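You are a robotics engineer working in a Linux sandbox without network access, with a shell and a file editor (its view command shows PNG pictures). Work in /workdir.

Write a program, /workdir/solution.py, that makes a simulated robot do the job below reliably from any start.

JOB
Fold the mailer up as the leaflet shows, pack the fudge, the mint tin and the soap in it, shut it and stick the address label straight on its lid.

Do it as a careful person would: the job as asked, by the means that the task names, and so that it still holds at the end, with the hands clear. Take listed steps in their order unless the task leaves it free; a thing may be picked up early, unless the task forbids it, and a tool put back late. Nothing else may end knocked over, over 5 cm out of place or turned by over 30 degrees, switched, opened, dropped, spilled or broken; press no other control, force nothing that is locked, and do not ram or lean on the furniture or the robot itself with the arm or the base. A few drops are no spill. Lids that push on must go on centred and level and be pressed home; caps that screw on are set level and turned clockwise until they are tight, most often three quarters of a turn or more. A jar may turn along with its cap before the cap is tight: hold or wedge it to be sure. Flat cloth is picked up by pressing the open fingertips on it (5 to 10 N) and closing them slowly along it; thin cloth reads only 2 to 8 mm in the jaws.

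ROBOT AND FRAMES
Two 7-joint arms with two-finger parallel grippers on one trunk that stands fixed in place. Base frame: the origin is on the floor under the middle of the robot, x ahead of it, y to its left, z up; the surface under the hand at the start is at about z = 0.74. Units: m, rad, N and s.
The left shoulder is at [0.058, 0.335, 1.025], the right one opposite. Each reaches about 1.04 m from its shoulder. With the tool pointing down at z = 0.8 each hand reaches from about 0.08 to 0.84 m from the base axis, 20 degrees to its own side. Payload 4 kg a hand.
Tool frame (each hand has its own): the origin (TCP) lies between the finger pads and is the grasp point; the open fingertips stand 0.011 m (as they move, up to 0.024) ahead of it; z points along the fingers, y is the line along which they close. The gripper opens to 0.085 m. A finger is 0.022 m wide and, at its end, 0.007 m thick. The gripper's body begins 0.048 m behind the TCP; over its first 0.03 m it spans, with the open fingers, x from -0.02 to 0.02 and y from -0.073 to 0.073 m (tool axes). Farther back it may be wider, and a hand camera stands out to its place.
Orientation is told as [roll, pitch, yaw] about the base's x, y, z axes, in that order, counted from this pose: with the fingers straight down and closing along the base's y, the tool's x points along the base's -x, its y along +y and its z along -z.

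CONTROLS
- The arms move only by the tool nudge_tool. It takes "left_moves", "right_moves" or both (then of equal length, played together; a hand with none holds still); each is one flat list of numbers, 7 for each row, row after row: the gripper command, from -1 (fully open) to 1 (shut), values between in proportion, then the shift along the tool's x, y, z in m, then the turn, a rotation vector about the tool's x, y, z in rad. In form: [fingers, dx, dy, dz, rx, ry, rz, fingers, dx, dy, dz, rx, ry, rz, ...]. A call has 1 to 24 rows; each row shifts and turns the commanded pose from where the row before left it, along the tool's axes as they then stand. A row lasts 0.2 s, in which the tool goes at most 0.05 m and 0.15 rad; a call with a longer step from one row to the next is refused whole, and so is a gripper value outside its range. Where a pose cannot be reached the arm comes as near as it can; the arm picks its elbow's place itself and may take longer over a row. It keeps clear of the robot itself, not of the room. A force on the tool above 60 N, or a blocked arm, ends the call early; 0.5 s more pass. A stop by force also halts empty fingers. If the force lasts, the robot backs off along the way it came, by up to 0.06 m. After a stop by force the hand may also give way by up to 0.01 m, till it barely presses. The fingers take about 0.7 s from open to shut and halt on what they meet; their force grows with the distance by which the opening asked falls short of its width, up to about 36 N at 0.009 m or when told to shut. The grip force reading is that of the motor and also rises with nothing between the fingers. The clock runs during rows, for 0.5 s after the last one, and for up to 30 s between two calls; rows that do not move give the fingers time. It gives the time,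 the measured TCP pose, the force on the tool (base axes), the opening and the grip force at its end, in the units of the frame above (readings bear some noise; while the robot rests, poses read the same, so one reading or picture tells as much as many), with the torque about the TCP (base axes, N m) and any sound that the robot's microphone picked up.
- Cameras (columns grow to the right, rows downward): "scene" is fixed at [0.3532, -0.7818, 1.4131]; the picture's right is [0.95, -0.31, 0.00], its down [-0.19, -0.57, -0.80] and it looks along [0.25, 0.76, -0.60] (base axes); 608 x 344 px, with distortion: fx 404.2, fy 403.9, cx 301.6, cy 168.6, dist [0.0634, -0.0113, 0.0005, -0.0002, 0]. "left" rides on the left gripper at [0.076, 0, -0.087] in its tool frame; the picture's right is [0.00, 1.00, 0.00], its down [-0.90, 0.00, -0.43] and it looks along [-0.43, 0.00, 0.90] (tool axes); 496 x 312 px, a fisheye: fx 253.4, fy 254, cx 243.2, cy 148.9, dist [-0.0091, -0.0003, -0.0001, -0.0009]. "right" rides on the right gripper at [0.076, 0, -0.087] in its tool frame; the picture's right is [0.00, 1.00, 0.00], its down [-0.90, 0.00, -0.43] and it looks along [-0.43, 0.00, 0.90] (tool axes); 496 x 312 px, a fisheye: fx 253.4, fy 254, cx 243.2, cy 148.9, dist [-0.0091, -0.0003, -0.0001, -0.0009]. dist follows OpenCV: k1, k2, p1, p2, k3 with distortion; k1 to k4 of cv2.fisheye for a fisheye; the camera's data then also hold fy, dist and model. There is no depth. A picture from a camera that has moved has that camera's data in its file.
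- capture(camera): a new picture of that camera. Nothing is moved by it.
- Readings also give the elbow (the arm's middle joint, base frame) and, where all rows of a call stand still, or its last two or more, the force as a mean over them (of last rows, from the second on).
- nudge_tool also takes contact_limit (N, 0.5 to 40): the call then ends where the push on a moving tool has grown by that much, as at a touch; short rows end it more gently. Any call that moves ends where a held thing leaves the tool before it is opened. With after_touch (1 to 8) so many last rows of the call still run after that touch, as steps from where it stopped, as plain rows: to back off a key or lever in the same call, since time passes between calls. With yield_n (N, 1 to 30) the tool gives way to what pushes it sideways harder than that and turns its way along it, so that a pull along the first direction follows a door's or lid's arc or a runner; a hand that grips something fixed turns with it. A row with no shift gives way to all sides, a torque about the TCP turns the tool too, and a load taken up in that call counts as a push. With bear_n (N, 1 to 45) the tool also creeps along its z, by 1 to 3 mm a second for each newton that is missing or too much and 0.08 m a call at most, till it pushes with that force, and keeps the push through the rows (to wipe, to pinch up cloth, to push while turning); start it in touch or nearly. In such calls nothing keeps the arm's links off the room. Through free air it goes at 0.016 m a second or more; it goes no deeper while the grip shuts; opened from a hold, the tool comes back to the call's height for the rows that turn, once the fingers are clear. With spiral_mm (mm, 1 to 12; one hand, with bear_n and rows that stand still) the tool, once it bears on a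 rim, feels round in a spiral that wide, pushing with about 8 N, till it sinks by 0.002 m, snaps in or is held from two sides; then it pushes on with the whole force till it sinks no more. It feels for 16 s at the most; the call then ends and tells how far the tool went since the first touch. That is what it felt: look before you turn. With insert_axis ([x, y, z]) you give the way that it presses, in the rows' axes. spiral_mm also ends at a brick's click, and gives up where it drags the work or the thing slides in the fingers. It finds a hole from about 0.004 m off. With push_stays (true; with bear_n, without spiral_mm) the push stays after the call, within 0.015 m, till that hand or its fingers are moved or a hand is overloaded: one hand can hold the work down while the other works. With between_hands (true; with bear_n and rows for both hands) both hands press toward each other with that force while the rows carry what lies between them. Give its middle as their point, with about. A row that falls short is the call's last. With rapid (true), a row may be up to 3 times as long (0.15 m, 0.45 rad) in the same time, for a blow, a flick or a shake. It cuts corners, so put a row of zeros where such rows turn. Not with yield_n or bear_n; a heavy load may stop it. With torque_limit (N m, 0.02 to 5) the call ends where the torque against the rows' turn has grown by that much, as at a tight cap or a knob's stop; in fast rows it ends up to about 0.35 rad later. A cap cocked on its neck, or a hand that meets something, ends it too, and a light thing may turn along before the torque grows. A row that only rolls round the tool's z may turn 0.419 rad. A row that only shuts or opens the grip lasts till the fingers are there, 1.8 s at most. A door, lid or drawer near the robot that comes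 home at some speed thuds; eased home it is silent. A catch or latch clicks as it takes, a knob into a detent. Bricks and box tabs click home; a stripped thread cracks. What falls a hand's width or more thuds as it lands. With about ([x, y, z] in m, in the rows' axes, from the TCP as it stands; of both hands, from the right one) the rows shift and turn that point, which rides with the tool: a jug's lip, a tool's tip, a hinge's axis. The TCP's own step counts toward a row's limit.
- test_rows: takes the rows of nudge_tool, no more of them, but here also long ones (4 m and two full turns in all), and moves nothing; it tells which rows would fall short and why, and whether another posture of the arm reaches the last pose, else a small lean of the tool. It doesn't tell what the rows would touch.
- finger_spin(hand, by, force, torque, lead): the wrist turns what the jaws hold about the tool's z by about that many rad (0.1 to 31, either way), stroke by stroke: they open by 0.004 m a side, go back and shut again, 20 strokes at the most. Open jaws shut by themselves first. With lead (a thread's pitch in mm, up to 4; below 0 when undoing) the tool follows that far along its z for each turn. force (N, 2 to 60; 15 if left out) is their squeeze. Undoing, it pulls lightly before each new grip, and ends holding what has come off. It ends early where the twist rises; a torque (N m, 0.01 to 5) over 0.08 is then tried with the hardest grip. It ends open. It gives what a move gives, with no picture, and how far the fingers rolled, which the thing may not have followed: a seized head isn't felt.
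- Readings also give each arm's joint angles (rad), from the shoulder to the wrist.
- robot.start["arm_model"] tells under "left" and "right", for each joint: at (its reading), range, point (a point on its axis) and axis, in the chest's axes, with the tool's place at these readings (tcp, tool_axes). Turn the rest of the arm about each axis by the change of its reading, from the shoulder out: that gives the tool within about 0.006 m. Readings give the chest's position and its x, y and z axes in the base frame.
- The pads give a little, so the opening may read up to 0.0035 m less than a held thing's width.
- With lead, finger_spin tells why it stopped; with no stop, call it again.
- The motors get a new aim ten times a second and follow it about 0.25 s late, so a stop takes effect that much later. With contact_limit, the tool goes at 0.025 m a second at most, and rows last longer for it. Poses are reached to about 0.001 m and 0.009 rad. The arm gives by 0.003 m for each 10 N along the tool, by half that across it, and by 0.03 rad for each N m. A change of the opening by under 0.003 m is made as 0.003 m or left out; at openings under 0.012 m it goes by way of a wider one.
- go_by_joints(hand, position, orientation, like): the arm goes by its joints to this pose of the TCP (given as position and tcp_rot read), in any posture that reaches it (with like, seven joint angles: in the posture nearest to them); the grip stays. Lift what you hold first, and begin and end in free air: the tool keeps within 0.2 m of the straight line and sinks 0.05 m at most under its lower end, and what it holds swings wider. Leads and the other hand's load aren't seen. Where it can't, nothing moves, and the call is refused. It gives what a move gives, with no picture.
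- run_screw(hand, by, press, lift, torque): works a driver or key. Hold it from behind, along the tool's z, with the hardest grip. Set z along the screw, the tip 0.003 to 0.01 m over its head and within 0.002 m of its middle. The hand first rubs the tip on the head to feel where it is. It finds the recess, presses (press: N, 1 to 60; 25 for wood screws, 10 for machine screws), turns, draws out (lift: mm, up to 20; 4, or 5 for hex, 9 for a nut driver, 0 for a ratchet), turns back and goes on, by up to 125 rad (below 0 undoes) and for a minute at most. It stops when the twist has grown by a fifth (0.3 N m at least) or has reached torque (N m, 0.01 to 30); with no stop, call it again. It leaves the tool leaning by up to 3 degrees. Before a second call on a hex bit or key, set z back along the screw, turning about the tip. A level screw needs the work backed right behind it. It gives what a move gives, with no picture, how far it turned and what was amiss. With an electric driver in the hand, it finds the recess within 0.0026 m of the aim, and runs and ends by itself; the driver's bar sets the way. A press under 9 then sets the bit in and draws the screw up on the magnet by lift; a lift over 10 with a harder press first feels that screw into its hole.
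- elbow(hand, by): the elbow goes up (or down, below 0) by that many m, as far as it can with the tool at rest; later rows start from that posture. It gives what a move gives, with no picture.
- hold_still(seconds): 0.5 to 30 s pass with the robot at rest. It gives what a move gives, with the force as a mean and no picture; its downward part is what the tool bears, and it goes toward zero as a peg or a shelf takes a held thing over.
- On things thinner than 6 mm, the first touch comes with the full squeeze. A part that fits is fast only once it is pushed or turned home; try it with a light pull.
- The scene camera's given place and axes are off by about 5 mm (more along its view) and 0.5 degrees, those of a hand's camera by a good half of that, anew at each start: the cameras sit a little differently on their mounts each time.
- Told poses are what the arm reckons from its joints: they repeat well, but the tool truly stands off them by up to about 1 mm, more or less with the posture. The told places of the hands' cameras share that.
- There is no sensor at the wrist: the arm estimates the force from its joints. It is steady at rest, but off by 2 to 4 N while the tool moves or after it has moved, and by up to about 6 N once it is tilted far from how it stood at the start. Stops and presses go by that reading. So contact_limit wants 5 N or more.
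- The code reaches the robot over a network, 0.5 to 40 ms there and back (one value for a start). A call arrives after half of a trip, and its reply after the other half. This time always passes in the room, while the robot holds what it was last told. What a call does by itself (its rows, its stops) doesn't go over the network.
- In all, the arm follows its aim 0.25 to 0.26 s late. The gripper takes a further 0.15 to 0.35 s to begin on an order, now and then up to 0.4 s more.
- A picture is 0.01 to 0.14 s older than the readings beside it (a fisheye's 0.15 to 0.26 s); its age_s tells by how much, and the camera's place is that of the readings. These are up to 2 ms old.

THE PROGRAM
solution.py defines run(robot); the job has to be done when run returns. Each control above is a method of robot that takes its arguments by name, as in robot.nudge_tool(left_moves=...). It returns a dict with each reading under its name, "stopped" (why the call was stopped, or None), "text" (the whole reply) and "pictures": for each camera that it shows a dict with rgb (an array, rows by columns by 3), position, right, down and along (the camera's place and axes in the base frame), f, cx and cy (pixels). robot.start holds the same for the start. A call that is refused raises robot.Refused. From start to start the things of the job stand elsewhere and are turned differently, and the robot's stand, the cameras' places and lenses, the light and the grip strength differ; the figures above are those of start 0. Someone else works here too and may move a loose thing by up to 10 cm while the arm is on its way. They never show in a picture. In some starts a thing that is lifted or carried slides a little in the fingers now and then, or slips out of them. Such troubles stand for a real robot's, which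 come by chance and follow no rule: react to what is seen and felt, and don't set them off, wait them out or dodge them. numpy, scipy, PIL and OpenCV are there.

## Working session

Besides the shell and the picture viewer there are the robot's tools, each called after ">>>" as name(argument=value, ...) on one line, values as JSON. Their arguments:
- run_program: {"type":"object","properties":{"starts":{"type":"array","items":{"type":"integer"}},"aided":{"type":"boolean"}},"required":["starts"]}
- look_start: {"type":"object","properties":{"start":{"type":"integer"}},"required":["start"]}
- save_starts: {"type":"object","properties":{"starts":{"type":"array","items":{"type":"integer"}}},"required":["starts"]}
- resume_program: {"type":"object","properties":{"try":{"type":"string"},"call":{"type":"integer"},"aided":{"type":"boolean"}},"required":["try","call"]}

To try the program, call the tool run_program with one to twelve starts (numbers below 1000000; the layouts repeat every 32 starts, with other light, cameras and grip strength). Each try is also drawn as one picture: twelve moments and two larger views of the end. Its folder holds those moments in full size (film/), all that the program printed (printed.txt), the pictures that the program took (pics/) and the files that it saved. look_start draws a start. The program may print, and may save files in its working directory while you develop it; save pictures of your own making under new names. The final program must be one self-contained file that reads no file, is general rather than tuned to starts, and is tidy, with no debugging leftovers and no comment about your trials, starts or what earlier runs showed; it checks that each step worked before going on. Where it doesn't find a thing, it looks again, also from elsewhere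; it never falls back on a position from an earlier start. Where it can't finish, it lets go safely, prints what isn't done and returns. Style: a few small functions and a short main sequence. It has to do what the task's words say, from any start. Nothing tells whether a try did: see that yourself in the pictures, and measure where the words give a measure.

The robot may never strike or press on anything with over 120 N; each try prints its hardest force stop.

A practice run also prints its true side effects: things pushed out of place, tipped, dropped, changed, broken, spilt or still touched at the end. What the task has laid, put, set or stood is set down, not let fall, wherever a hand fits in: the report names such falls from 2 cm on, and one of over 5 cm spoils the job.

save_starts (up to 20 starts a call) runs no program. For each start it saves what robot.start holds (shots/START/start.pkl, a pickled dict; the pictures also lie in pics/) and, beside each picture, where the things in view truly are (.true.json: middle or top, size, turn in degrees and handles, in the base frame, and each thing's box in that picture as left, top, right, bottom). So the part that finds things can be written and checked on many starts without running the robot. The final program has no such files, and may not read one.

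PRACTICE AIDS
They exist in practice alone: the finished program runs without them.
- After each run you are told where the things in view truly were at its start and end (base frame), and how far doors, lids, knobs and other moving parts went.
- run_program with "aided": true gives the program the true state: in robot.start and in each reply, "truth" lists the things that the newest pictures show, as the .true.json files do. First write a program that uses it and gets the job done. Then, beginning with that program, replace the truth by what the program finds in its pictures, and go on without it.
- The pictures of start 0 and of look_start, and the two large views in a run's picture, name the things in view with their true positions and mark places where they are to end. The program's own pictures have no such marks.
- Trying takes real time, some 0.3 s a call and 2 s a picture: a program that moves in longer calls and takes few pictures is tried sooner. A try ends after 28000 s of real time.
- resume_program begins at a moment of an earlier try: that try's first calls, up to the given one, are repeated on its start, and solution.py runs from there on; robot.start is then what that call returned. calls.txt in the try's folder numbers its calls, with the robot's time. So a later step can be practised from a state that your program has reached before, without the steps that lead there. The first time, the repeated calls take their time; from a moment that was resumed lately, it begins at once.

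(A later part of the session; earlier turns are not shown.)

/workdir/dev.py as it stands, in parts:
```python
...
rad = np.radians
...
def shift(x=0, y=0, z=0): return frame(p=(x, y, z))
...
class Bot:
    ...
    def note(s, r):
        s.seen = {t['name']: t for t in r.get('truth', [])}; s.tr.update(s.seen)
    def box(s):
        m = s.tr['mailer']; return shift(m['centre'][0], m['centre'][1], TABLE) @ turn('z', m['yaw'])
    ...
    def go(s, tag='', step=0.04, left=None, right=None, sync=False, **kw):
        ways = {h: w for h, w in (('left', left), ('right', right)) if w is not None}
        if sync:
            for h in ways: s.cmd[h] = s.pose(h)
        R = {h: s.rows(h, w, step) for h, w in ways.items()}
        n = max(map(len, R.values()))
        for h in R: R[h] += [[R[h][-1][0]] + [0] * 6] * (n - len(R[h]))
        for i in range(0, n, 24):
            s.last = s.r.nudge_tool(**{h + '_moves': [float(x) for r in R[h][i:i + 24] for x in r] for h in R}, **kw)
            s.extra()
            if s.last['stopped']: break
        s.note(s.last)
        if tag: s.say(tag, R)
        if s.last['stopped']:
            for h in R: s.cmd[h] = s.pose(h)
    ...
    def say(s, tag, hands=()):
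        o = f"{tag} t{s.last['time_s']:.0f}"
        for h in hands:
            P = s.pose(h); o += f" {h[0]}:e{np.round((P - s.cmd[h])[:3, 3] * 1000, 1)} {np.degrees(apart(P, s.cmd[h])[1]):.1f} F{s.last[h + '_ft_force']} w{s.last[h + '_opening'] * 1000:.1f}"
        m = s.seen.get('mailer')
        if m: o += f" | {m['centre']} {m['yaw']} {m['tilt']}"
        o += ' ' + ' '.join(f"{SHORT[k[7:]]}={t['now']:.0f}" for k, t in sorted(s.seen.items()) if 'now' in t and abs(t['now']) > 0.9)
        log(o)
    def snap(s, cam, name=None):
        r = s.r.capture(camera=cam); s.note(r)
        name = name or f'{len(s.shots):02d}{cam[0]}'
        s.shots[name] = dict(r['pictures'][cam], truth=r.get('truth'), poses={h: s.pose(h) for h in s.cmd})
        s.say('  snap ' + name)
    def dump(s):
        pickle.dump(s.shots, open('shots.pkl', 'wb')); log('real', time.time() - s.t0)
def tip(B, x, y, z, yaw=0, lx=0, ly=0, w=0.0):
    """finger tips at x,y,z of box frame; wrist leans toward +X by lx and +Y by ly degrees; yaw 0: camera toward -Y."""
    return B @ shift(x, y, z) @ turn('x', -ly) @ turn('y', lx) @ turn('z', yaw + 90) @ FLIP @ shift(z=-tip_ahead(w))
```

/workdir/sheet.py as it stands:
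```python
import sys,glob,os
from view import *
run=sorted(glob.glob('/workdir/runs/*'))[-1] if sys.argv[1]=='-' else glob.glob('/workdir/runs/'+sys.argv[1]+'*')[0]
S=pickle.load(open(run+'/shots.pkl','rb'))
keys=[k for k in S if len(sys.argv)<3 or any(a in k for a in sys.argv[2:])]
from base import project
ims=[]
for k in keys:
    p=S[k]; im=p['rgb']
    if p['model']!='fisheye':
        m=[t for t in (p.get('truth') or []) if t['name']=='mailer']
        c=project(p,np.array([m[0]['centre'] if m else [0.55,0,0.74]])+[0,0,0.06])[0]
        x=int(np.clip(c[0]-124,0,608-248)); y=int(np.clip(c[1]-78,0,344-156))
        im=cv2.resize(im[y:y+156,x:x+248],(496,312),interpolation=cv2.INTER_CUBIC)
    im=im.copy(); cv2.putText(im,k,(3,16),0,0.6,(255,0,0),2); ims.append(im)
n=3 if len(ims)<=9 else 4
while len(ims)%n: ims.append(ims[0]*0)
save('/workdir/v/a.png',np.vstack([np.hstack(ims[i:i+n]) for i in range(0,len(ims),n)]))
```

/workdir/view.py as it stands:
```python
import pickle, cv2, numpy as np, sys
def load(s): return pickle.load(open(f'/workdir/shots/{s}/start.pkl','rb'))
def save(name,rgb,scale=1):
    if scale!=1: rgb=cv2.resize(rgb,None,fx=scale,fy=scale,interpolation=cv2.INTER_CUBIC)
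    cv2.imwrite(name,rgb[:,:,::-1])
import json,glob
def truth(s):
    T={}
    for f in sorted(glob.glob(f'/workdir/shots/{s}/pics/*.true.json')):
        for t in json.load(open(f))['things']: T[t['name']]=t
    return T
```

>>> run_program(starts=[2], aided=true)

```text
start 2: the program ran to its end; ended at 47 s after 46 calls; force stops 0; side effects: post box is still touched; picture: runs/006_start2/film.png
truly, at the start (base frame, m): mailer middle [0.487, -0.051, 0.741], turned -85.0 degrees; fudge middle [0.73, 0.322, 0.748], turned -153.0 degrees; mailer inside top [0.491, -0.051, 0.743], turned -85.0 degrees; mint tin middle [0.586, 0.228, 0.748], turned 65.0 degrees; soap middle [0.455, 0.276, 0.748], turned -112.0 degrees; address label middle [0.493, -0.422, 0.816], turned -105.0 degrees; mailer right front ear middle [0.407, -0.181, 0.741], turned to -0.0 degrees (shut 90.0, open 0.0); mailer right outer wall middle [0.5, -0.184, 0.741], turned to -0.0 degrees (shut 90.0, open 0.0); mailer front wall middle [0.394, -0.06, 0.741], turned to 0.0 degrees (shut 90.0, open 0.0); mailer right wall top middle [0.503, -0.221, 0.741], turned to 0.0 degrees (shut 90.0, open 0.0); mailer left inner wall middle [0.467, 0.156, 0.741], turned to 0.0 degrees (shut 90.0, open 0.0); mailer right inner wall middle [0.507, -0.258, 0.741], turned to 0.0 degrees (shut 90.0, open 0.0); mailer left wall top middle [0.471, 0.119, 0.741], turned to 0.0 degrees (shut 90.0, open 0.0); mailer right back ear middle [0.59, -0.163, 0.741], turned to 0.0 degrees (shut 90.0, open 0.0); mailer left outer wall middle [0.474, 0.081, 0.741], turned to -0.0 degrees (shut 90.0, open 0.0); mailer back wall middle [0.58, -0.042, 0.741], turned to -0.0 degrees (shut 90.0,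 open 0.0)
truly, at the end (base frame, m): mailer middle [0.487, -0.05, 0.741], turned -85.0 degrees; fudge middle [0.73, 0.322, 0.748], turned -153.0 degrees; mailer inside top [0.491, -0.049, 0.743], turned -85.0 degrees; mint tin middle [0.586, 0.228, 0.748], turned 65.0 degrees; soap middle [0.455, 0.276, 0.748], turned -112.0 degrees; address label middle [0.493, -0.422, 0.816], turned -105.0 degrees; mailer left outer wall middle [0.475, 0.083, 0.742], turned to 0.0 degrees (shut 90.0, open 0.0); mailer front wall middle [0.394, -0.058, 0.742], turned to 0.0 degrees (shut 90.0, open 0.0); mailer back wall middle [0.58, -0.041, 0.741], turned to -0.0 degrees (shut 90.0, open 0.0); mailer right inner wall middle [0.506, -0.257, 0.742], turned to -0.1 degrees (shut 90.0, open 0.0); mailer left front ear middle [0.384, 0.063, 0.742], turned to 0.0 degrees (shut 90.0, open 0.0); mailer left back ear middle [0.568, 0.08, 0.742], turned to 0.0 degrees (shut 90.0, open 0.0); mailer left wall top middle [0.471, 0.12, 0.742], turned to -0.0 degrees (shut 90.0, open 0.0); mailer right wall top middle [0.503, -0.22, 0.742], turned to -0.4 degrees (shut 90.0, open 0.0); mailer right outer wall middle [0.499, -0.182, 0.742], turned to 0.4 degrees (shut 90.0, open 0.0); mailer left inner wall middle [0.468, 0.158, 0.742], turned to -0.0 degrees (shut 90.0, open 0.0)
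truly, parts that move: mailer right front ear turns from 90 (shut) to 0 (open) degrees: -0 at the start, -0 to -0 on the way, -0 at the end; mailer right outer wall turns from 90 (shut) to 0 (open) degrees: -0 at the start, -0 to 5.3 on the way, 0.4 at the end; mailer front wall turns from 90 (shut) to 0 (open) degrees: 0 at the start, 0 to 0 on the way, 0 at the end; mailer right wall top turns from 90 (shut) to 0 (open) degrees: 0 at the start, -0.4 to 4.6 on the way, -0.4 at the end; mailer left inner wall turns from 90 (shut) to 0 (open) degrees: 0 at the start, 0 to 0 on the way, -0 at the end; mailer right inner wall turns from 90 (shut) to 0 (open) degrees: 0 at the start, -0.1 to 4.3 on the way, -0.1 at the end; mailer left wall top turns from 90 (shut) to 0 (open) degrees: 0 at the start, 0 to 0 on the way, -0 at the end; mailer right back ear turns from 90 (shut) to 0 (open) degrees: 0 at the start, 0 to 0 on the way, 0 at the end
```

```bash
cd /workdir && ./lg; python3 sheet.py -
```

```text
a t4 l:e[-0.3 -0.3 -0.4] 0.3 F[-2.0, 0.0, 1.4] w0.0 r:e[-0.   0.2 -0.9] 0.2 F[-1.1, 1.4, 0.7] w0.0 | [0.487, -0.051, 0.741] -85.0 0 
l t4 l:e[-0.   0.5 -0.5] 0.2 F[-1.5, -0.6, -0.3] w0.0 | [0.487, -0.051, 0.741] -85.0 0 
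l t6 l:e[-0.2  0.3  2. ] 0.1 F[-2.6, -0.1, 3.9] w0.0 | [0.487, -0.051, 0.741] -85.0 0 
  snap 00r t6 | [0.487, -0.051, 0.741] -85.0 0 
back
down t8 r:e[-0.1  0.3 -0.2] 0.2 F[-2.0, 1.3, -0.2] w0.0 | [0.487, -0.051, 0.741] -85.0 0 
x0.242 t9 r:e[-0.2  0.6  0.1] 0.2 F[-2.0, 1.8, -0.2] w0.0 | [0.487, -0.051, 0.741] -85.0 0 
x0.24 t10 r:e[ 0.3 -0.4  0.5] 0.2 F[-2.2, 1.9, 0.1] w0.0 | [0.487, -0.051, 0.741] -85.0 0 
x0.239 t11 r:e[ 0.  -0.5 -0. ] 0.2 F[-0.3, 0.2, 1.3] w0.0 | [0.487, -0.051, 0.741] -85.0 0 
x0.238 t12 r:e[ 0.1 -1.2 -0. ] 0.3 F[-1.2, -0.9, 0.8] w0.0 | [0.487, -0.051, 0.741] -85.0 0 
x0.237 t12 r:e[-0.  -0.9 -0. ] 0.3 F[-0.5, -1.7, 0.9] w0.0 | [0.487, -0.05, 0.741] -85.0 0 
  snap 01r t12 | [0.487, -0.05, 0.741] -85.0 0 
a2 t13 r:e[-0.1 -1.  -0.8] 0.2 F[-0.9, -1.2, 0.6] w0.0 | [0.487, -0.05, 0.741] -85.0 0 Ro=1
a5 t14 r:e[-0.1 -1.  -0.2] 0.2 F[-2.0, -0.6, 0.2] w0.0 | [0.487, -0.05, 0.741] -85.0 0 Ri=2 Ro=3 Rt=2
a10 t15 r:e[ 0.2 -0.1  0.1] 0.2 F[-2.2, -2.6, 0.4] w0.0 | [0.487, -0.05, 0.741] -85.0 0 Ri=4 Ro=5 Rt=5
a20 t17 r:e[-0.1  0.7 -0.1] 0.2 F[-0.6, -0.1, 0.3] w0.0 | [0.487, -0.049, 0.741] -85.0 0 
  snap 02r t17 | [0.487, -0.049, 0.741] -85.0 0 
off t18 r:e[0.6 0.4 0.1] 0.2 F[-0.5, 0.9, 0.0] w0.0 | [0.487, -0.05, 0.741] -85.0 0 
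side
   >> right hand out of reach, approached as far as the arm can: row 10 (row 10: joint 6, 7 at its end (1 is at the shoulder); short by 0.001 m and 0.122 rad)
down t22 r:e[-1.4 -3.1 38.9] 32.3 F[-0.6, 1.1, 1.2] w0.0 | [0.487, -0.05, 0.741] -85.0 0 
x0.242 t24 r:e[ 3.1 -2.4 40.3] 32.3 F[-1.2, -0.1, 0.9] w0.0 | [0.487, -0.05, 0.741] -85.0 0 
x0.24 t24 r:e[ 5.1 -3.1 39.9] 32.3 F[-1.7, 0.5, 0.7] w0.0 | [0.487, -0.05, 0.741] -85.0 0 
x0.239 t25 r:e[ 5.2 -2.9 40. ] 32.3 F[-1.7, 0.7, 1.3] w0.0 | [0.487, -0.05, 0.741] -85.0 0 
x0.238 t26 r:e[ 5.8 -2.6 39.9] 32.3 F[-1.2, 0.4, 1.3] w0.0 | [0.487, -0.05, 0.741] -85.0 0 
x0.237 t27 r:e[ 6.5 -3.6 39.8] 32.3 F[-0.8, 0.8, 1.3] w0.0 | [0.487, -0.05, 0.741] -85.0 0 
  snap 03r t27 | [0.487, -0.05, 0.741] -85.0 0 
a2 t28 r:e[ 6.9 -3.7 40.3] 32.3 F[-1.2, 1.1, 0.2] w0.0 | [0.487, -0.05, 0.741] -85.0 0 
a5 t28 r:e[ 6.1 -3.6 39.6] 32.3 F[-0.6, 0.9, 0.7] w0.0 | [0.487, -0.05, 0.741] -85.0 0 
a10 t30 r:e[ 7.  -3.9 40.2] 32.2 F[-2.1, 0.2, 0.8] w0.0 | [0.487, -0.05, 0.741] -85.0 0 
a20 t32 r:e[10.3 -3.8 39.5] 32.2 F[-2.0, 0.2, -0.3] w0.0 | [0.487, -0.05, 0.741] -85.0 0 
  snap 04r t32 | [0.487, -0.05, 0.741] -85.0 0 
off t32 r:e[-5.9 -1.3 39.3] 32.3 F[-1.4, 0.9, 2.2] w0.0 | [0.487, -0.05, 0.741] -85.0 0 
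pad
down t37 r:e[19.8 -6.1 39.3] 32.0 F[-2.9, 0.5, 0.6] w60.1 | [0.487, -0.05, 0.741] -85.0 0 
x0.242 t39 r:e[24.3 -6.7 39.6] 32.0 F[-1.4, -0.7, 1.6] w60.1 | [0.487, -0.05, 0.741] -85.0 0 
x0.24 t40 r:e[26.  -7.4 39.8] 32.0 F[-0.6, -0.6, 1.1] w60.1 | [0.487, -0.05, 0.741] -85.0 0 
x0.239 t40 r:e[26.2 -7.4 39.8] 32.0 F[-0.6, -0.2, 1.6] w60.1 | [0.487, -0.05, 0.741] -85.0 0 
x0.238 t41 r:e[26.6 -7.2 39.9] 32.0 F[-0.7, 0.1, 1.8] w60.1 | [0.487, -0.05, 0.741] -85.0 0 
x0.237 t42 r:e[26.7 -7.1 40.1] 32.0 F[-0.5, -0.2, 1.5] w60.1 | [0.487, -0.05, 0.741] -85.0 0 
  snap 05r t42 | [0.487, -0.05, 0.741] -85.0 0 
a2 t42 r:e[27.5 -7.6 39.3] 32.0 F[-1.3, 0.1, 0.8] w60.1 | [0.487, -0.05, 0.741] -85.0 0 
a5 t43 r:e[27.3 -7.4 39.9] 32.1 F[-2.1, -0.8, 1.3] w60.1 | [0.487, -0.05, 0.741] -85.0 0 
a10 t45 r:e[28.5 -8.  39.2] 32.0 F[-2.1, 0.1, 1.3] w60.1 | [0.487, -0.05, 0.741] -85.0 0 
a20 t47 r:e[31.4 -8.2 39.7] 32.0 F[-1.4, 0.4, 1.2] w60.1 | [0.487, -0.05, 0.741] -85.0 0 
  snap 06r t47 | [0.487, -0.05, 0.741] -85.0 0 
off t47 r:e[14.5 -4.6 39.7] 32.0 F[-1.8, -0.1, 0.6] w60.1 | [0.487, -0.05, 0.741] -85.0 0 
real 75.44991970062256
```

View /workdir/v/a.png

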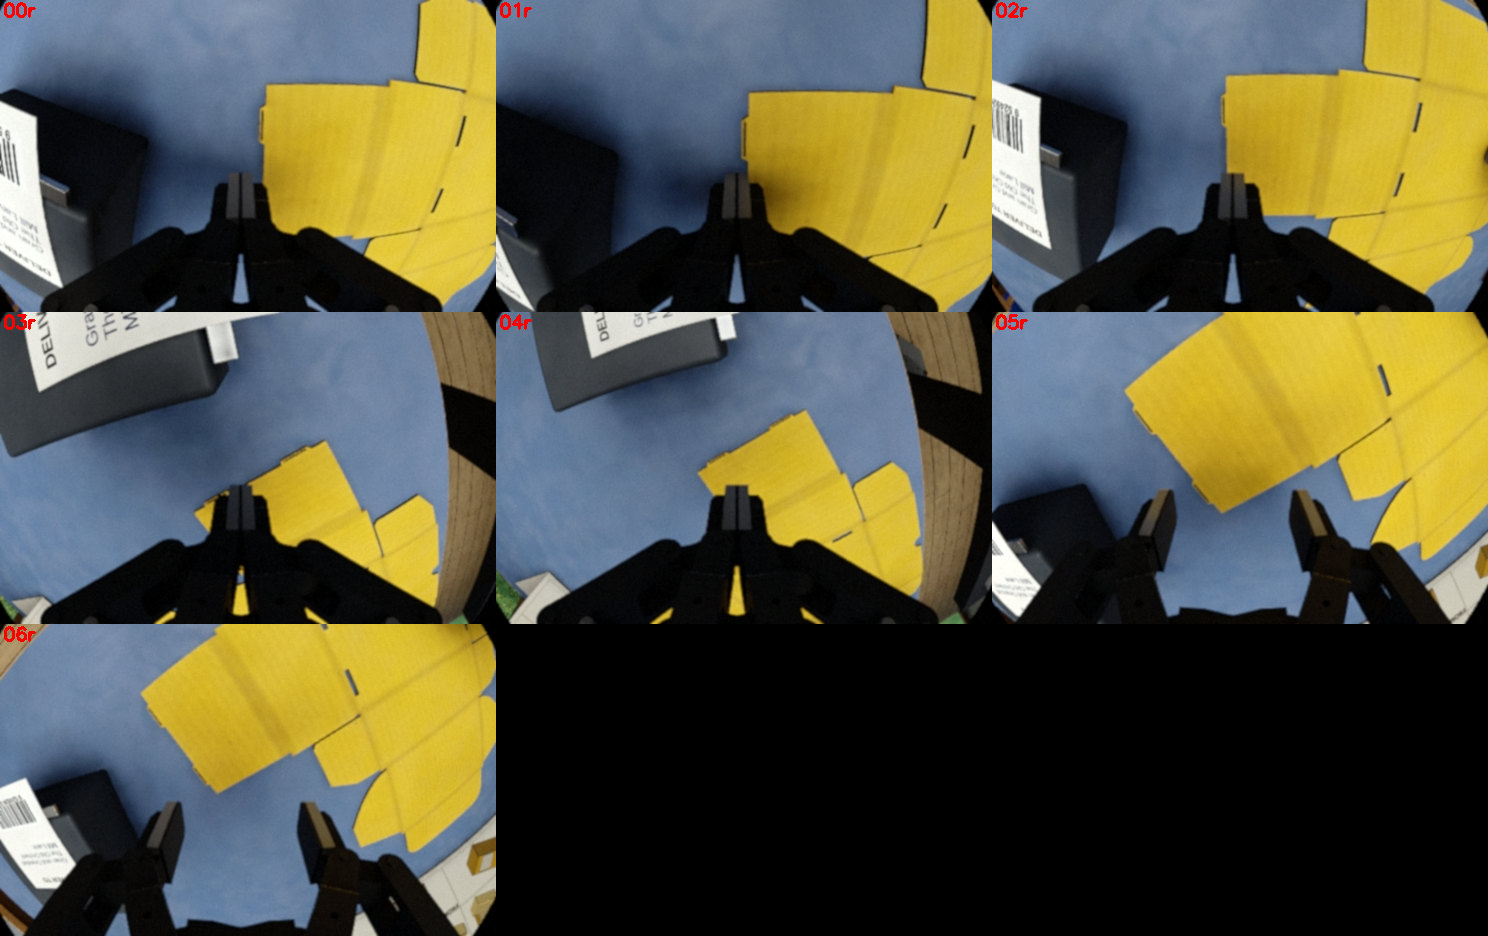

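```bash
cd /workdir && python3 - <<'E'
s=open('dev.py').read()
s=s.replace("""            if s.last['stopped']: break
""","""            if s.last['stopped'] or 'out of reach' in s.last['text']: break
""").replace("""        if s.last['stopped']:
""","""        if s.last['stopped'] or 'out of reach' in s.last['text']:
""")
open('dev.py','w').write(s)
E
cat > e3.py <<'E'
def run(robot):
    b = Bot(robot); B = b.box()
    b.go('a', left=[0.0, tip(B, -0.085, 0.03, 0.05, 0, -30)], right=[0.0, tip(B, 0.05, -0.15, 0.1), tip(B, 0.05, -0.15, 0.02)])
    b.go('', left=[tip(B, -0.085, 0.03, 0.01, 0, -30)])
    b.go('l', left=[tip(B, -0.085, 0.03, 0.001, 0, -30)], step=0.003)
    def P(a, r, over=0.0, lean=0):
        return tip(B, 0.05, -0.059 - r * np.cos(rad(a)), 0.0013 + r * np.sin(rad(a)), 0, 0, lean) @ shift(x=0.011, z=over)
    b.go('', right=[P(0, 0.075, 0.006)], step=0.01)
    for r in (0.069, 0.067, 0.066): b.go(f'r{r}', right=[P(0, r, 0.006)], step=0.003)
    for a in (15, 30, 45, 60): b.go(f'a{a}', right=[P(k, 0.066, 0.006) for k in (a - 10, a - 5, a)])
    b.go('off', right=[P(50, 0.09, 0.006)])
    for top in (75, 90, 105, 120, 135, 150):
        a0 = b.seen['mailer front wall']['now']
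        ln = lambda a: np.clip(a - 120, -50, 0)
        b.go('', right=[P(a0 - 15, 0.1, 0, ln(a0 - 15)), P(a0 - 15, 0.055, 0, ln(a0 - 15))], step=0.02)
        b.go(f'push{top}', right=[P(a, 0.055, 0, ln(a)) for a in np.linspace(a0 - 15, top, 10)])
        b.go('back', right=[P(a, 0.055, 0, ln(a)) for a in np.linspace(top, top - 50, 5)] + [P(top - 50, 0.1, 0, ln(top - 50))])
    b.last = robot.hold_still(seconds=10); b.note(b.last); b.say('wait')
    b.snap('right'); B = b.box()
    def Q(a, r, over=0.0, lean=0):
        return tip(B, 0.1708 + r * np.cos(rad(a)), 0, 0.0013 + r * np.sin(rad(a)), 0, lean, 0) @ shift(y=-0.0075, z=over)
    b.go('', right=[tip(B, 0.1, -0.1, 0.12), Q(40, 0.11), Q(5, 0.08)])
    b.snap('right')
    b.go('', right=[Q(0, 0.078, 0.0016)], step=0.004)
    b.go('in', right=[Q(0, 0.066, 0.0016)], step=0.003)
    for a in (15, 30, 45, 60, 75, 90): b.go(f'a{a}', right=[Q(k, 0.066, 0.0016) for k in (a - 10, a - 5, a)])
    b.snap('right')
    b.go('off', right=[Q(80, 0.09)])
    b.snap('right')
    b.dump()
E
./mk e3.py
```

```text
(no output)
```

>>> run_program(starts=[2], aided=true)

```text
start 2: the program ran to its end; ended at 69 s after 45 calls; force stops 0; side effects: post box is still touched; post box left side is still touched; picture: runs/007_start2/film.png
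truly, at the start (base frame, m): mailer middle [0.487, -0.051, 0.741], turned -85.0 degrees; fudge middle [0.73, 0.322, 0.748], turned -153.0 degrees; mailer inside top [0.491, -0.051, 0.743], turned -85.0 degrees; mint tin middle [0.586, 0.228, 0.748], turned 65.0 degrees; soap middle [0.455, 0.276, 0.748], turned -112.0 degrees; address label middle [0.493, -0.422, 0.816], turned -105.0 degrees; mailer right front ear middle [0.407, -0.181, 0.741], turned to -0.0 degrees (shut 90.0, open 0.0); mailer right outer wall middle [0.5, -0.184, 0.741], turned to -0.0 degrees (shut 90.0, open 0.0); mailer front wall middle [0.394, -0.06, 0.741], turned to 0.0 degrees (shut 90.0, open 0.0); mailer right wall top middle [0.503, -0.221, 0.741], turned to 0.0 degrees (shut 90.0, open 0.0); mailer left inner wall middle [0.467, 0.156, 0.741], turned to 0.0 degrees (shut 90.0, open 0.0); mailer right inner wall middle [0.507, -0.258, 0.741], turned to 0.0 degrees (shut 90.0, open 0.0); mailer left wall top middle [0.471, 0.119, 0.741], turned to 0.0 degrees (shut 90.0, open 0.0); mailer right back ear middle [0.59, -0.163, 0.741], turned to 0.0 degrees (shut 90.0, open 0.0); mailer left outer wall middle [0.474, 0.081, 0.741], turned to -0.0 degrees (shut 90.0, open 0.0); mailer back wall middle [0.58, -0.042, 0.741], turned to -0.0 degrees (shut 90.0, open 0.0)
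truly, at the end (base frame, m): mailer middle [0.488, -0.052, 0.742], turned -84.0 degrees; fudge middle [0.73, 0.322, 0.748], turned -153.0 degrees; mailer inside top [0.492, -0.051, 0.743], turned -84.0 degrees; mint tin middle [0.586, 0.228, 0.748], turned 65.0 degrees; soap middle [0.455, 0.276, 0.748], turned -112.0 degrees; address label middle [0.493, -0.422, 0.816], turned -105.0 degrees; mailer left outer wall middle [0.476, 0.081, 0.741], turned to 0.0 degrees (shut 90.0, open 0.0); mailer left back ear middle [0.568, 0.078, 0.742], turned to 1.3 degrees (shut 90.0, open 0.0); mailer left wall top middle [0.472, 0.118, 0.742], turned to 0.0 degrees (shut 90.0, open 0.0); mailer right inner wall middle [0.508, -0.252, 0.763], turned to 31.0 degrees (shut 90.0, open 0.0); mailer right wall top middle [0.505, -0.222, 0.742], turned to 7.0 degrees (shut 90.0, open 0.0); mailer left inner wall middle [0.468, 0.155, 0.742], turned to 0.0 degrees (shut 90.0, open 0.0); mailer back wall middle [0.582, -0.043, 0.742], turned to -0.0 degrees (shut 90.0, open 0.0); mailer left front ear middle [0.385, 0.06, 0.742], turned to 1.3 degrees (shut 90.0, open 0.0); mailer right outer wall middle [0.501, -0.184, 0.742], turned to -0.0 degrees (shut 90.0, open 0.0); mailer left lid wing middle [0.662, 0.078, 0.742], turned to 1.4 degrees (shut 90.0, open 0.0)
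truly, parts that move: mailer right front ear turns from 90 (shut) to 0 (open) degrees: -0 at the start, -0 to -0 on the way, -0 at the end; mailer right outer wall turns from 90 (shut) to 0 (open) degrees: -0 at the start, -0 to 3.4 on the way, -0 at the end; mailer front wall turns from 90 (shut) to 0 (open) degrees: 0 at the start, 0 to 0.1 on the way, 0.1 at the end; mailer right wall top turns from 90 (shut) to 0 (open) degrees: 0 at the start, 0 to 22.8 on the way, 7 at the end; mailer left inner wall turns from 90 (shut) to 0 (open) degrees: 0 at the start, 0 to 0 on the way, 0 at the end; mailer right inner wall turns from 90 (shut) to 0 (open) degrees: 0 at the start, 0 to 68.2 on the way, 31 at the end; mailer left wall top turns from 90 (shut) to 0 (open) degrees: 0 at the start, 0 to 0 on the way, 0 at the end; mailer right back ear turns from 90 (shut) to 0 (open) degrees: 0 at the start, 0 to 0 on the way, 0 at the end
```

```bash
cd /workdir && ./lg; python3 sheet.py -
```

```text
a t3 l:e[-0.   0.4  0.1] 0.4 F[-2.7, 0.0, 0.8] w0.0 r:e[ 0.2 -0.4 -0.1] 0.2 F[-1.7, 0.8, 0.7] w0.0 | [0.487, -0.051, 0.741] -85.0 0 
l t6 l:e[-0.1  0.5  2.3] 0.2 F[-2.6, 0.3, 3.1] w0.0 | [0.487, -0.052, 0.741] -85.0 0 
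r0.069 t8 r:e[-3.4 -0.2  4.3] 0.4 F[-9.1, 0.2, 13.8] w0.0 | [0.487, -0.052, 0.741] -85.0 0 
r0.067 t8 r:e[-3.   0.1  4.2] 0.4 F[-9.4, 0.2, 14.1] w0.0 | [0.487, -0.052, 0.741] -85.0 0 
r0.066 t9 r:e[-3.1 -0.1  4.1] 0.4 F[-9.3, 0.2, 13.7] w0.0 | [0.487, -0.052, 0.741] -85.0 0 
a15 t10 r:e[ 0.4 -0.3  0. ] 0.3 F[-2.5, 1.1, 1.0] w0.0 | [0.489, -0.053, 0.741] -84.0 0 
a30 t11 r:e[ 0.5 -0.1  0.6] 0.2 F[-0.7, 0.5, 0.8] w0.0 | [0.489, -0.053, 0.741] -84.0 0 
a45 t12 r:e[ 0.2 -0.1  0.7] 0.2 F[-2.1, 0.9, 0.8] w0.0 | [0.489, -0.053, 0.741] -84.0 0 
a60 t13 r:e[ 0.6 -0.   0.3] 0.2 F[-0.9, 0.7, -0.7] w0.0 | [0.489, -0.053, 0.741] -84.0 0 
off t14 r:e[0.4 0.1 0.2] 0.3 F[-1.0, 0.9, 0.5] w0.0 | [0.489, -0.053, 0.741] -84.0 0 
   >> right hand out of reach, approached as far as the arm can: row 4 (row 4: joint 4 at its end (1 is at the shoulder); short by 0.006 m and 0.052 rad)
   >> right hand out of reach, approached as far as the arm can: row 1 (row 1: joint 4 at its end (1 is at the shoulder); short by 0.01 m and 0.105 rad)
push75 t17 r:e[-56.1  -4.6 -30.3] 18.7 F[0.4, 0.8, 0.9] w0.0 | [0.489, -0.053, 0.741] -84.0 0 
   >> right hand out of reach, approached as far as the arm can: row 2 (row 2: joint 4, 7 at its end (1 is at the shoulder); short by 0.019 m and 0.105 rad)
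back t22 r:e[40.9  3.5 -5.5] 17.5 F[-1.6, 0.9, 1.5] w0.0 | [0.489, -0.053, 0.741] -84.0 0 
   >> right hand out of reach, approached as far as the arm can: row 1 (row 1: joint 4, 7 at its end (1 is at the shoulder); short by 0.019 m and 0.07 rad)
   >> right hand out of reach, approached as far as the arm can: row 1 (row 1: joint 4, 7 at its end (1 is at the shoulder); short by 0.016 m and 0.087 rad)
push90 t23 r:e[-53.3  -3.6 -27.7] 3.0 F[-1.5, 1.3, 1.8] w0.0 | [0.489, -0.053, 0.741] -84.0 0 
   >> right hand out of reach, approached as far as the arm can: row 5 (row 5: joint 4, 7 at its end (1 is at the shoulder); short by 0.014 m and 0.122 rad)
back t25 r:e[67.4  5.7 -7.1] 8.4 F[-2.5, 2.8, 0.8] w0.0 | [0.489, -0.053, 0.741] -84.0 0 
   >> right hand out of reach, approached as far as the arm can: row 1 (row 1: joint 4, 7 at its end (1 is at the shoulder); short by 0.016 m and 0.017 rad)
   >> right hand out of reach, approached as far as the arm can: row 1 (row 1: joint 4, 7 at its end (1 is at the shoulder); short by 0.026 m and 0.052 rad)
push105 t26 r:e[-33.5  -2.2 -11.5] 26.9 F[-2.1, 2.0, 0.9] w0.0 | [0.489, -0.053, 0.741] -84.0 0 
   >> right hand out of reach, approached as far as the arm can: row 9 (row 9: joint 4 at its end (1 is at the shoulder); short by 0.007 m and 0.07 rad)
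back t29 r:e[ 48.5   4.3 -23.5] 9.4 F[-2.2, 0.7, 0.4] w0.0 | [0.489, -0.053, 0.741] -84.0 0 
   >> right hand out of reach, approached as far as the arm can: row 1 (row 1: joint 4, 7 at its end (1 is at the shoulder); short by 0.014 m and 0.017 rad)
   >> right hand out of reach, approached as far as the arm can: row 1 (row 1: joint 4, 7 at its end (1 is at the shoulder); short by 0.025 m and 0.052 rad)
push120 t31 r:e[-53.7  -4.2 -10.5] 41.2 F[-2.5, 0.7, -1.3] w0.0 | [0.489, -0.053, 0.741] -84.0 0 
   >> right hand out of reach, approached as far as the arm can: row 13 (row 13: joint 4, 7 at its end (1 is at the shoulder); short by 0.004 m and 0.052 rad)
back t35 r:e[ 24.6   1.6 -36.7] 9.0 F[-1.0, 0.1, 0.1] w0.0 | [0.489, -0.053, 0.741] -84.0 0 
   >> right hand out of reach, approached as far as the arm can: row 1 (row 1: joint 4, 7 at its end (1 is at the shoulder); short by 0.015 m and 0.017 rad)
   >> right hand out of reach, approached as far as the arm can: row 1 (row 1: joint 4, 7 at its end (1 is at the shoulder); short by 0.026 m and 0.052 rad)
push135 t36 r:e[-64.9  -5.5  -0.9] 41.4 F[-2.0, 0.8, -0.9] w0.0 | [0.489, -0.053, 0.741] -84.0 0 
back t40 r:e[-0.4  0.1  0.1] 0.6 F[-1.3, 2.4, -0.3] w0.0 | [0.489, -0.053, 0.741] -84.0 0 
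   >> right hand out of reach, approached as far as the arm can: row 2 (row 2: joint 4 at its end (1 is at the shoulder); short by 0.009 m and 0.017 rad)
   >> right hand out of reach, approached as far as the arm can: row 1 (row 1: joint 4, 7 at its end (1 is at the shoulder); short by 0.03 m and 0.07 rad)
push150 t43 r:e[-85.9  -7.4  33.5] 38.1 F[-2.6, 1.6, -0.6] w0.0 | [0.489, -0.053, 0.741] -84.0 0 
back t46 r:e[-0.  -0.3 -0.2] 0.3 F[-2.0, 2.5, 1.5] w0.0 | [0.489, -0.053, 0.741] -84.0 0 
wait t56 | [0.489, -0.053, 0.741] -84.0 0 
  snap 00r t56 | [0.489, -0.053, 0.741] -84.0 0 
  snap 01r t59 | [0.489, -0.053, 0.742] -84.0 0 
in t62 r:e[-0.2 -2.3  0.1] 0.6 F[-0.9, -3.5, 4.0] w0.0 | [0.489, -0.053, 0.742] -84.0 0 
a15 t63 r:e[-0.9 -2.2 -1.7] 0.6 F[-0.8, -2.9, 0.6] w0.0 | [0.488, -0.052, 0.741] -84.0 0 Ri=4 Ro=3 Rt=4
a30 t64 r:e[-0.6 -3.1 -1.2] 0.4 F[-2.3, -4.9, 1.1] w0.0 | [0.489, -0.051, 0.741] -84.0 0 Ri=10 Ro=3 Rt=10
a45 t65 r:e[-0.5 -2.3 -0.2] 0.3 F[-1.1, -5.4, 2.0] w0.0 | [0.489, -0.051, 0.741] -84.0 0 Ri=20 Rt=21
a60 t66 r:e[-0.4 -3.1  0.5] 0.4 F[-3.1, -4.7, 4.6] w0.0 | [0.489, -0.051, 0.741] -84.0 0 Ri=33 Rt=23
a75 t67 r:e[-0.4 -0.7 -0.8] 0.3 F[-2.8, -1.1, 0.9] w0.0 | [0.489, -0.051, 0.741] -84.0 0 Ri=53 Rt=22
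a90 t68 r:e[-0.4  0.3  0.2] 0.4 F[-2.9, -0.9, 2.5] w0.0 | [0.489, -0.051, 0.741] -84.0 0 Ri=68 Rt=22
  snap 02r t68 | [0.489, -0.051, 0.741] -84.0 0 Ri=68 Rt=22
off t69 r:e[-0.9 -0.  -0.3] 0.4 F[-1.0, -0.5, 0.4] w0.0 | [0.488, -0.052, 0.742] -84.0 0 Lbe=1 Lfe=1 Lw=1 Ri=31 Rt=7
  snap 03r t69 | [0.488, -0.052, 0.742] -84.0 0 Lbe=1 Lfe=1 Lw=1 Ri=31 Rt=7
real 148.06625390052795
```

```bash
cd /workdir && cat > e3.py <<'E'
def run(robot):
    b = Bot(robot); B = b.box()
    b.go('', left=[0.0, tip(B, -0.06, -0.085, 0.05, 0, -40)], right=[0.0, tip(B, 0.17, -0.088, 0.1), tip(B, 0.17, -0.088, 0.02)])
    b.go('', left=[tip(B, -0.06, -0.085, 0.01, 0, -40)])
    b.go('l', left=[tip(B, -0.06, -0.085, 0.001, 0, -40)], step=0.003)
    def Q(a, r, over=0.0, lean=0):
        return tip(B, 0.095 + r * np.cos(rad(a)), -0.088, 0.0013 + r * np.sin(rad(a)), 0, lean, 0) @ shift(y=-0.0075, z=over)
    b.snap('right')
    b.go('', right=[Q(0, 0.062, 0.0016)], step=0.004)
    b.go('in', right=[Q(0, 0.051, 0.0016)], step=0.003)
    for a in (15, 30, 45, 60, 75, 90): b.go(f'a{a}', right=[Q(k, 0.051, 0.0016) for k in (a - 10, a - 5, a)])
    b.go('off', right=[Q(80, 0.07)])
    ang = lambda: b.seen['mailer right front ear']['now']
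    def wait(t): b.last = robot.hold_still(seconds=t); b.note(b.last); b.say(f'wait{t}', ['right'])
    wait(5)
    for top, hold in ((90, 0), (90, 15), (110, 0), (130, 0), (150, 0), (170, 0), (170, 15)):
        a0 = ang()
        ln = lambda a: np.clip(110 - a, 10, 45)
        s = max(a0 - 20, 18)
        b.go('', right=[Q(s, 0.075, 0, ln(s)), Q(s, 0.045, 0, ln(s))], step=0.02)
        b.go(f'push{top}', right=[Q(a, 0.045, 0, ln(a)) for a in np.linspace(s, top, 10)])
        if hold: wait(1); wait(hold)
        b.go('back', right=[Q(a, 0.045, 0, ln(a)) for a in np.linspace(top, top - 60, 5)] + [Q(top - 60, 0.075, 0, ln(top - 60))])
        wait(3)
    wait(20)
    b.snap('right')
    b.dump()
E
./mk e3.py
```

```text
(no output)
```

>>> run_program(starts=[2,34], aided=true)

```text
start 2: the program ran to its end; ended at 145 s after 48 calls; force stops 0; side effects: post box front is still touched; picture: runs/008_start2/film.png
truly, at the start (base frame, m): mailer middle [0.487, -0.051, 0.741], turned -85.0 degrees; fudge middle [0.73, 0.322, 0.748], turned -153.0 degrees; mailer inside top [0.491, -0.051, 0.743], turned -85.0 degrees; mint tin middle [0.586, 0.228, 0.748], turned 65.0 degrees; soap middle [0.455, 0.276, 0.748], turned -112.0 degrees; address label middle [0.493, -0.422, 0.816], turned -105.0 degrees; mailer right front ear middle [0.407, -0.181, 0.741], turned to -0.0 degrees (shut 90.0, open 0.0); mailer right outer wall middle [0.5, -0.184, 0.741], turned to -0.0 degrees (shut 90.0, open 0.0); mailer front wall middle [0.394, -0.06, 0.741], turned to 0.0 degrees (shut 90.0, open 0.0); mailer right wall top middle [0.503, -0.221, 0.741], turned to 0.0 degrees (shut 90.0, open 0.0); mailer left inner wall middle [0.467, 0.156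, 0.741], turned to 0.0 degrees (shut 90.0, open 0.0); mailer right inner wall middle [0.507, -0.258, 0.741], turned to 0.0 degrees (shut 90.0, open 0.0); mailer left wall top middle [0.471, 0.119, 0.741], turned to 0.0 degrees (shut 90.0, open 0.0); mailer right back ear middle [0.59, -0.163, 0.741], turned to 0.0 degrees (shut 90.0, open 0.0); mailer left outer wall middle [0.474, 0.081, 0.741], turned to -0.0 degrees (shut 90.0, open 0.0); mailer back wall middle [0.58, -0.042, 0.741], turned to -0.0 degrees (shut 90.0, open 0.0)
truly, at the end (base frame, m): mailer middle [0.487, -0.051, 0.742], turned -85.0 degrees; fudge middle [0.73, 0.322, 0.748], turned -153.0 degrees; mailer inside top [0.491, -0.051, 0.743], turned -85.0 degrees; mint tin middle [0.586, 0.228, 0.748], turned 65.0 degrees; soap middle [0.455, 0.276, 0.748], turned -112.0 degrees; address label middle [0.493, -0.422, 0.816], turned -105.0 degrees; mailer left front ear middle [0.384, 0.061, 0.742], turned to 0.0 degrees (shut 90.0, open 0.0); mailer right front ear middle [0.404, -0.148, 0.767], turned to 103.7 degrees (shut 90.0, open 0.0); mailer front wall middle [0.394, -0.06, 0.741], turned to -0.0 degrees (shut 90.0, open 0.0); mailer left outer wall middle [0.474, 0.081, 0.742], turned to 0.0 degrees (shut 90.0, open 0.0); mailer left wall top middle [0.471, 0.119, 0.742], turned to -0.0 degrees (shut 90.0, open 0.0); mailer right outer wall middle [0.499, -0.184, 0.742], turned to -0.0 degrees (shut 90.0, open 0.0); mailer right wall top middle [0.503, -0.221, 0.742], turned to -0.0 degrees (shut 90.0, open 0.0); mailer left inner wall middle [0.467, 0.156, 0.742], turned to -0.0 degrees (shut 90.0, open 0.0); mailer right inner wall middle [0.507, -0.258, 0.742], turned to -0.0 degrees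 (shut 90.0, open 0.0); mailer left back ear middle [0.567, 0.078, 0.742], turned to 0.0 degrees (shut 90.0, open 0.0)
truly, parts that move: mailer right front ear turns from 90 (shut) to 0 (open) degrees: -0 at the start, -0 to 172 on the way, 103.7 at the end; mailer right outer wall turns from 90 (shut) to 0 (open) degrees: -0 at the start, -0 to -0 on the way, -0 at the end; mailer front wall turns from 90 (shut) to 0 (open) degrees: 0 at the start, 0 to 0 on the way, -0 at the end; mailer right wall top turns from 90 (shut) to 0 (open) degrees: 0 at the start, 0 to 0 on the way, -0 at the end; mailer left inner wall turns from 90 (shut) to 0 (open) degrees: 0 at the start, 0 to 0 on the way, -0 at the end; mailer right inner wall turns from 90 (shut) to 0 (open) degrees: 0 at the start, 0 to 0 on the way, -0 at the end; mailer left wall top turns from 90 (shut) to 0 (open) degrees: 0 at the start, 0 to 0 on the way, -0 at the end; mailer right back ear turns from 90 (shut) to 0 (open) degrees: 0 at the start, 0 to 0 on the way, 0 at the end

start 34: the program ran to its end; ended at 146 s after 48 calls; force stops 0; side effects: post box front is still touched; picture: runs/008_start34/film.png
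truly, at the start (base frame, m): mailer middle [0.487, -0.051, 0.741], turned -85.0 degrees; fudge middle [0.73, 0.322, 0.748], turned -153.0 degrees; mailer inside top [0.491, -0.051, 0.743], turned -85.0 degrees; mint tin middle [0.586, 0.228, 0.748], turned 65.0 degrees; soap middle [0.455, 0.276, 0.748], turned -112.0 degrees; address label middle [0.493, -0.422, 0.816], turned -105.0 degrees; mailer left inner wall middle [0.467, 0.156, 0.741], turned to 0.0 degrees (shut 90.0, open 0.0); mailer left wall top middle [0.471, 0.119, 0.741], turned to 0.0 degrees (shut 90.0, open 0.0); mailer left outer wall middle [0.474, 0.081, 0.741], turned to -0.0 degrees (shut 90.0, open 0.0); mailer left back ear middle [0.567, 0.078, 0.741], turned to 0.0 degrees (shut 90.0, open 0.0); mailer left front ear middle [0.384, 0.061, 0.741], turned to -0.0 degrees (shut 90.0, open 0.0); mailer right front ear middle [0.407, -0.181, 0.741], turned to -0.0 degrees (shut 90.0, open 0.0); mailer right outer wall middle [0.5, -0.184, 0.741], turned to -0.0 degrees (shut 90.0, open 0.0); mailer right wall top middle [0.503, -0.221, 0.741], turned to 0.0 degrees (shut 90.0, open 0.0); mailer left lid wing middle [0.661, 0.079, 0.741], turned to 0.0 degrees (shut 90.0, open 0.0); mailer front wall middle [0.394, -0.06, 0.741], turned to 0.0 degrees (shut 90.0, open 0.0)
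truly, at the end (base frame, m): mailer middle [0.487, -0.051, 0.742], turned -85.0 degrees; fudge middle [0.73, 0.322, 0.748], turned -153.0 degrees; mailer inside top [0.491, -0.051, 0.743], turned -85.0 degrees; mint tin middle [0.586, 0.228, 0.748], turned 65.0 degrees; soap middle [0.455, 0.276, 0.748], turned -112.0 degrees; address label middle [0.493, -0.422, 0.816], turned -105.0 degrees; mailer left front ear middle [0.384, 0.061, 0.742], turned to 0.0 degrees (shut 90.0, open 0.0); mailer right front ear middle [0.403, -0.148, 0.767], turned to 103.7 degrees (shut 90.0, open 0.0); mailer front wall middle [0.394, -0.06, 0.741], turned to -0.0 degrees (shut 90.0, open 0.0); mailer left outer wall middle [0.475, 0.081, 0.742], turned to 0.0 degrees (shut 90.0, open 0.0); mailer left wall top middle [0.471, 0.119, 0.742], turned to -0.0 degrees (shut 90.0, open 0.0); mailer right outer wall middle [0.499, -0.184, 0.742], turned to -0.0 degrees (shut 90.0, open 0.0); mailer right wall top middle [0.503, -0.222, 0.742], turned to 0.0 degrees (shut 90.0, open 0.0); mailer left inner wall middle [0.468, 0.156, 0.742], turned to 0.0 degrees (shut 90.0, open 0.0); mailer right inner wall middle [0.506, -0.259, 0.742], turned to 0.0 degrees (shut 90.0, open 0.0); mailer left back ear middle [0.567, 0.078, 0.742], turned to 0.0 degrees (shut 90.0, open 0.0)
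truly, parts that move: mailer left inner wall turns from 90 (shut) to 0 (open) degrees: 0 at the start, 0 to 0 on the way, 0 at the end; mailer left wall top turns from 90 (shut) to 0 (open) degrees: 0 at the start, 0 to 0 on the way, -0 at the end; mailer left outer wall turns from 90 (shut) to 0 (open) degrees: -0 at the start, -0 to -0 on the way, 0 at the end; mailer left back ear turns from 90 (shut) to 0 (open) degrees: 0 at the start, 0 to 0 on the way, 0 at the end; mailer left front ear turns from 90 (shut) to 0 (open) degrees: -0 at the start, -0 to -0 on the way, 0 at the end; mailer right front ear turns from 90 (shut) to 0 (open) degrees: -0 at the start, -0 to 172 on the way, 103.7 at the end; mailer right outer wall turns from 90 (shut) to 0 (open) degrees: -0 at the start, -0 to -0 on the way, -0 at the end; mailer right wall top turns from 90 (shut) to 0 (open) degrees: 0 at the start, 0 to 0 on the way, 0 at the end
```

```bash
cd /workdir; ./lg 008; ./lg 009 | sed 's/ r:e.*|//'
```

```text
l t6 l:e[ 0.5 -0.3  3.8] 0.4 F[0.9, 1.9, 9.2] w0.0 | [0.487, -0.051, 0.742] -85.0 0 
  snap 00r t6 | [0.487, -0.051, 0.742] -85.0 0 
in t9 r:e[-0.3 -2.4  0.4] 0.1 F[1.3, -4.6, -0.2] w0.0 | [0.487, -0.051, 0.742] -85.0 0 
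a15 t10 r:e[-0.6 -2.7 -0.3] 0.2 F[0.5, -4.8, -0.9] w0.0 | [0.487, -0.051, 0.742] -85.0 0 Rfe=13
a30 t11 r:e[-0.3 -2.7  0.1] 0.3 F[-0.2, -4.8, -0.1] w0.0 | [0.487, -0.051, 0.742] -85.0 0 Rfe=27
a45 t12 r:e[-0.4 -3.   0.4] 0.3 F[1.2, -5.6, 2.0] w0.0 | [0.487, -0.051, 0.742] -85.0 0 Rfe=42
a60 t13 r:e[-0.7 -2.8  1.8] 0.3 F[-1.3, -4.7, 3.9] w0.0 | [0.487, -0.051, 0.742] -85.0 0 Rfe=56
a75 t14 r:e[-0.5 -2.1  2.8] 0.2 F[-2.6, -3.8, 6.9] w0.0 | [0.487, -0.051, 0.742] -85.0 0 Rfe=72
a90 t15 r:e[ 0.4 -0.5 -0.4] 0.2 F[0.6, -0.7, -0.3] w0.0 | [0.487, -0.051, 0.742] -85.0 0 Rfe=90
off t16 r:e[-0.4 -1.   0.5] 0.2 F[0.0, -0.1, 0.2] w0.0 | [0.487, -0.051, 0.742] -85.0 0 Rfe=43
wait5 t22 r:e[-0.5 -0.7  0.1] 0.2 F[0.0, -0.3, 0.0] w0.0 | [0.487, -0.051, 0.742] -85.0 0 Rfe=43
push90 t26 r:e[-0.3 -1.   0. ] 0.3 F[0.1, -0.8, -0.9] w0.0 | [0.487, -0.051, 0.742] -85.0 0 Rfe=92
back t28 r:e[-0.2 -0.1 -0.1] 0.4 F[-0.6, 0.6, -0.3] w0.0 | [0.487, -0.051, 0.742] -85.0 0 Rfe=46
wait3 t32 r:e[-0.4 -0.3  0.2] 0.2 F[-0.6, 0.5, -0.3] w0.0 | [0.487, -0.051, 0.742] -85.0 0 Rfe=46
push90 t36 r:e[-0.3 -0.8 -0.4] 0.3 F[0.3, -0.5, -0.2] w0.0 | [0.487, -0.051, 0.742] -85.0 0 Rfe=92
wait1 t37 r:e[-0.3 -0.6 -0.5] 0.3 F[-0.1, -0.6, 0.3] w0.0 | [0.487, -0.051, 0.742] -85.0 0 Rfe=92
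wait15 t53 r:e[-0.2 -0.6 -0.5] 0.3 F[-0.1, -0.5, 0.3] w0.0 | [0.487, -0.051, 0.742] -85.0 0 Rfe=92
back t55 r:e[-0.1  0.1 -0. ] 0.1 F[-0.1, -0.1, -0.3] w0.0 | [0.487, -0.051, 0.742] -85.0 0 Rfe=53
wait3 t58 r:e[-0.3  0.4 -0.3] 0.2 F[-0.2, -0.1, -0.3] w0.0 | [0.487, -0.051, 0.742] -85.0 0 Rfe=53
push110 t62 r:e[ 0.   0.  -0.3] 0.2 F[0.8, -1.4, 0.2] w0.0 | [0.487, -0.051, 0.742] -85.0 0 Rfe=112
back t65 r:e[-0.5 -0.7 -0.4] 0.2 F[0.3, 0.7, -0.7] w0.0 | [0.487, -0.051, 0.742] -85.0 0 Rfe=58
wait3 t68 r:e[-0.6 -0.3 -0.8] 0.2 F[0.0, 0.9, -0.7] w0.0 | [0.487, -0.051, 0.742] -85.0 0 Rfe=58
push130 t72 r:e[-0.5 -0.4 -0.2] 0.2 F[0.4, -1.3, -0.4] w0.0 | [0.487, -0.051, 0.742] -85.0 0 Rfe=130
back t74 r:e[-0.9 -0.1 -0.1] 0.0 F[-0.8, 0.3, -1.7] w0.0 | [0.487, -0.051, 0.742] -85.0 0 Rfe=65
wait3 t78 r:e[-0.9  0.3 -0.5] 0.2 F[-0.8, 0.3, -1.4] w0.0 | [0.487, -0.051, 0.742] -85.0 0 Rfe=65
push150 t82 r:e[-0.7  0.1 -0.5] 0.2 F[0.8, -1.0, 0.8] w0.0 | [0.487, -0.051, 0.742] -85.0 0 Rfe=151
back t84 r:e[-0.8  0.6 -0.3] 0.0 F[-0.4, 0.5, -0.9] w0.0 | [0.487, -0.051, 0.742] -85.0 0 Rfe=77
wait3 t88 r:e[-0.8  0.6 -0.6] 0.1 F[-0.5, 0.3, -1.0] w0.0 | [0.487, -0.051, 0.742] -85.0 0 Rfe=77
push170 t93 r:e[0.  0.3 0.2] 0.4 F[0.6, -1.4, 1.7] w0.0 | [0.487, -0.051, 0.742] -85.0 0 Rfe=172
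back t94 r:e[-0.6  1.1 -0. ] 0.2 F[-0.1, -0.2, -1.1] w0.0 | [0.487, -0.051, 0.742] -85.0 0 Rfe=89
wait3 t98 r:e[-0.6  1.  -0.4] 0.2 F[0.0, -0.2, -1.1] w0.0 | [0.487, -0.051, 0.742] -85.0 0 Rfe=88
push170 t103 r:e[-0.2  0.  -0.1] 0.2 F[2.6, -2.1, 2.8] w0.0 | [0.487, -0.051, 0.742] -85.0 0 Rfe=172
wait1 t104 r:e[-0.2  0.1 -0.1] 0.2 F[1.6, -2.0, 3.2] w0.0 | [0.487, -0.051, 0.742] -85.0 0 Rfe=172
wait15 t120 r:e[-0.2  0.1 -0.1] 0.2 F[1.5, -1.9, 3.1] w0.0 | [0.487, -0.051, 0.742] -85.0 0 Rfe=172
back t122 r:e[-0.7  0.3 -1. ] 0.2 F[-0.2, -1.1, -1.1] w0.0 | [0.487, -0.051, 0.742] -85.0 0 Rfe=104
wait3 t125 r:e[-0.8  0.5 -1. ] 0.1 F[0.0, -1.4, -1.0] w0.0 | [0.487, -0.051, 0.742] -85.0 0 Rfe=104
wait20 t146 r:e[-0.8  0.4 -1. ] 0.1 F[-0.1, -1.4, -1.0] w0.0 | [0.487, -0.051, 0.742] -85.0 0 Rfe=104
  snap 01r t146 | [0.487, -0.051, 0.742] -85.0 0 Rfe=104
real 216.81807899475098ls: cannot access 'runs/009*': No such file or directory
cat: /log.txt: No such file or directory
tail: cannot open '/printed.txt' for reading: No such file or directory
```

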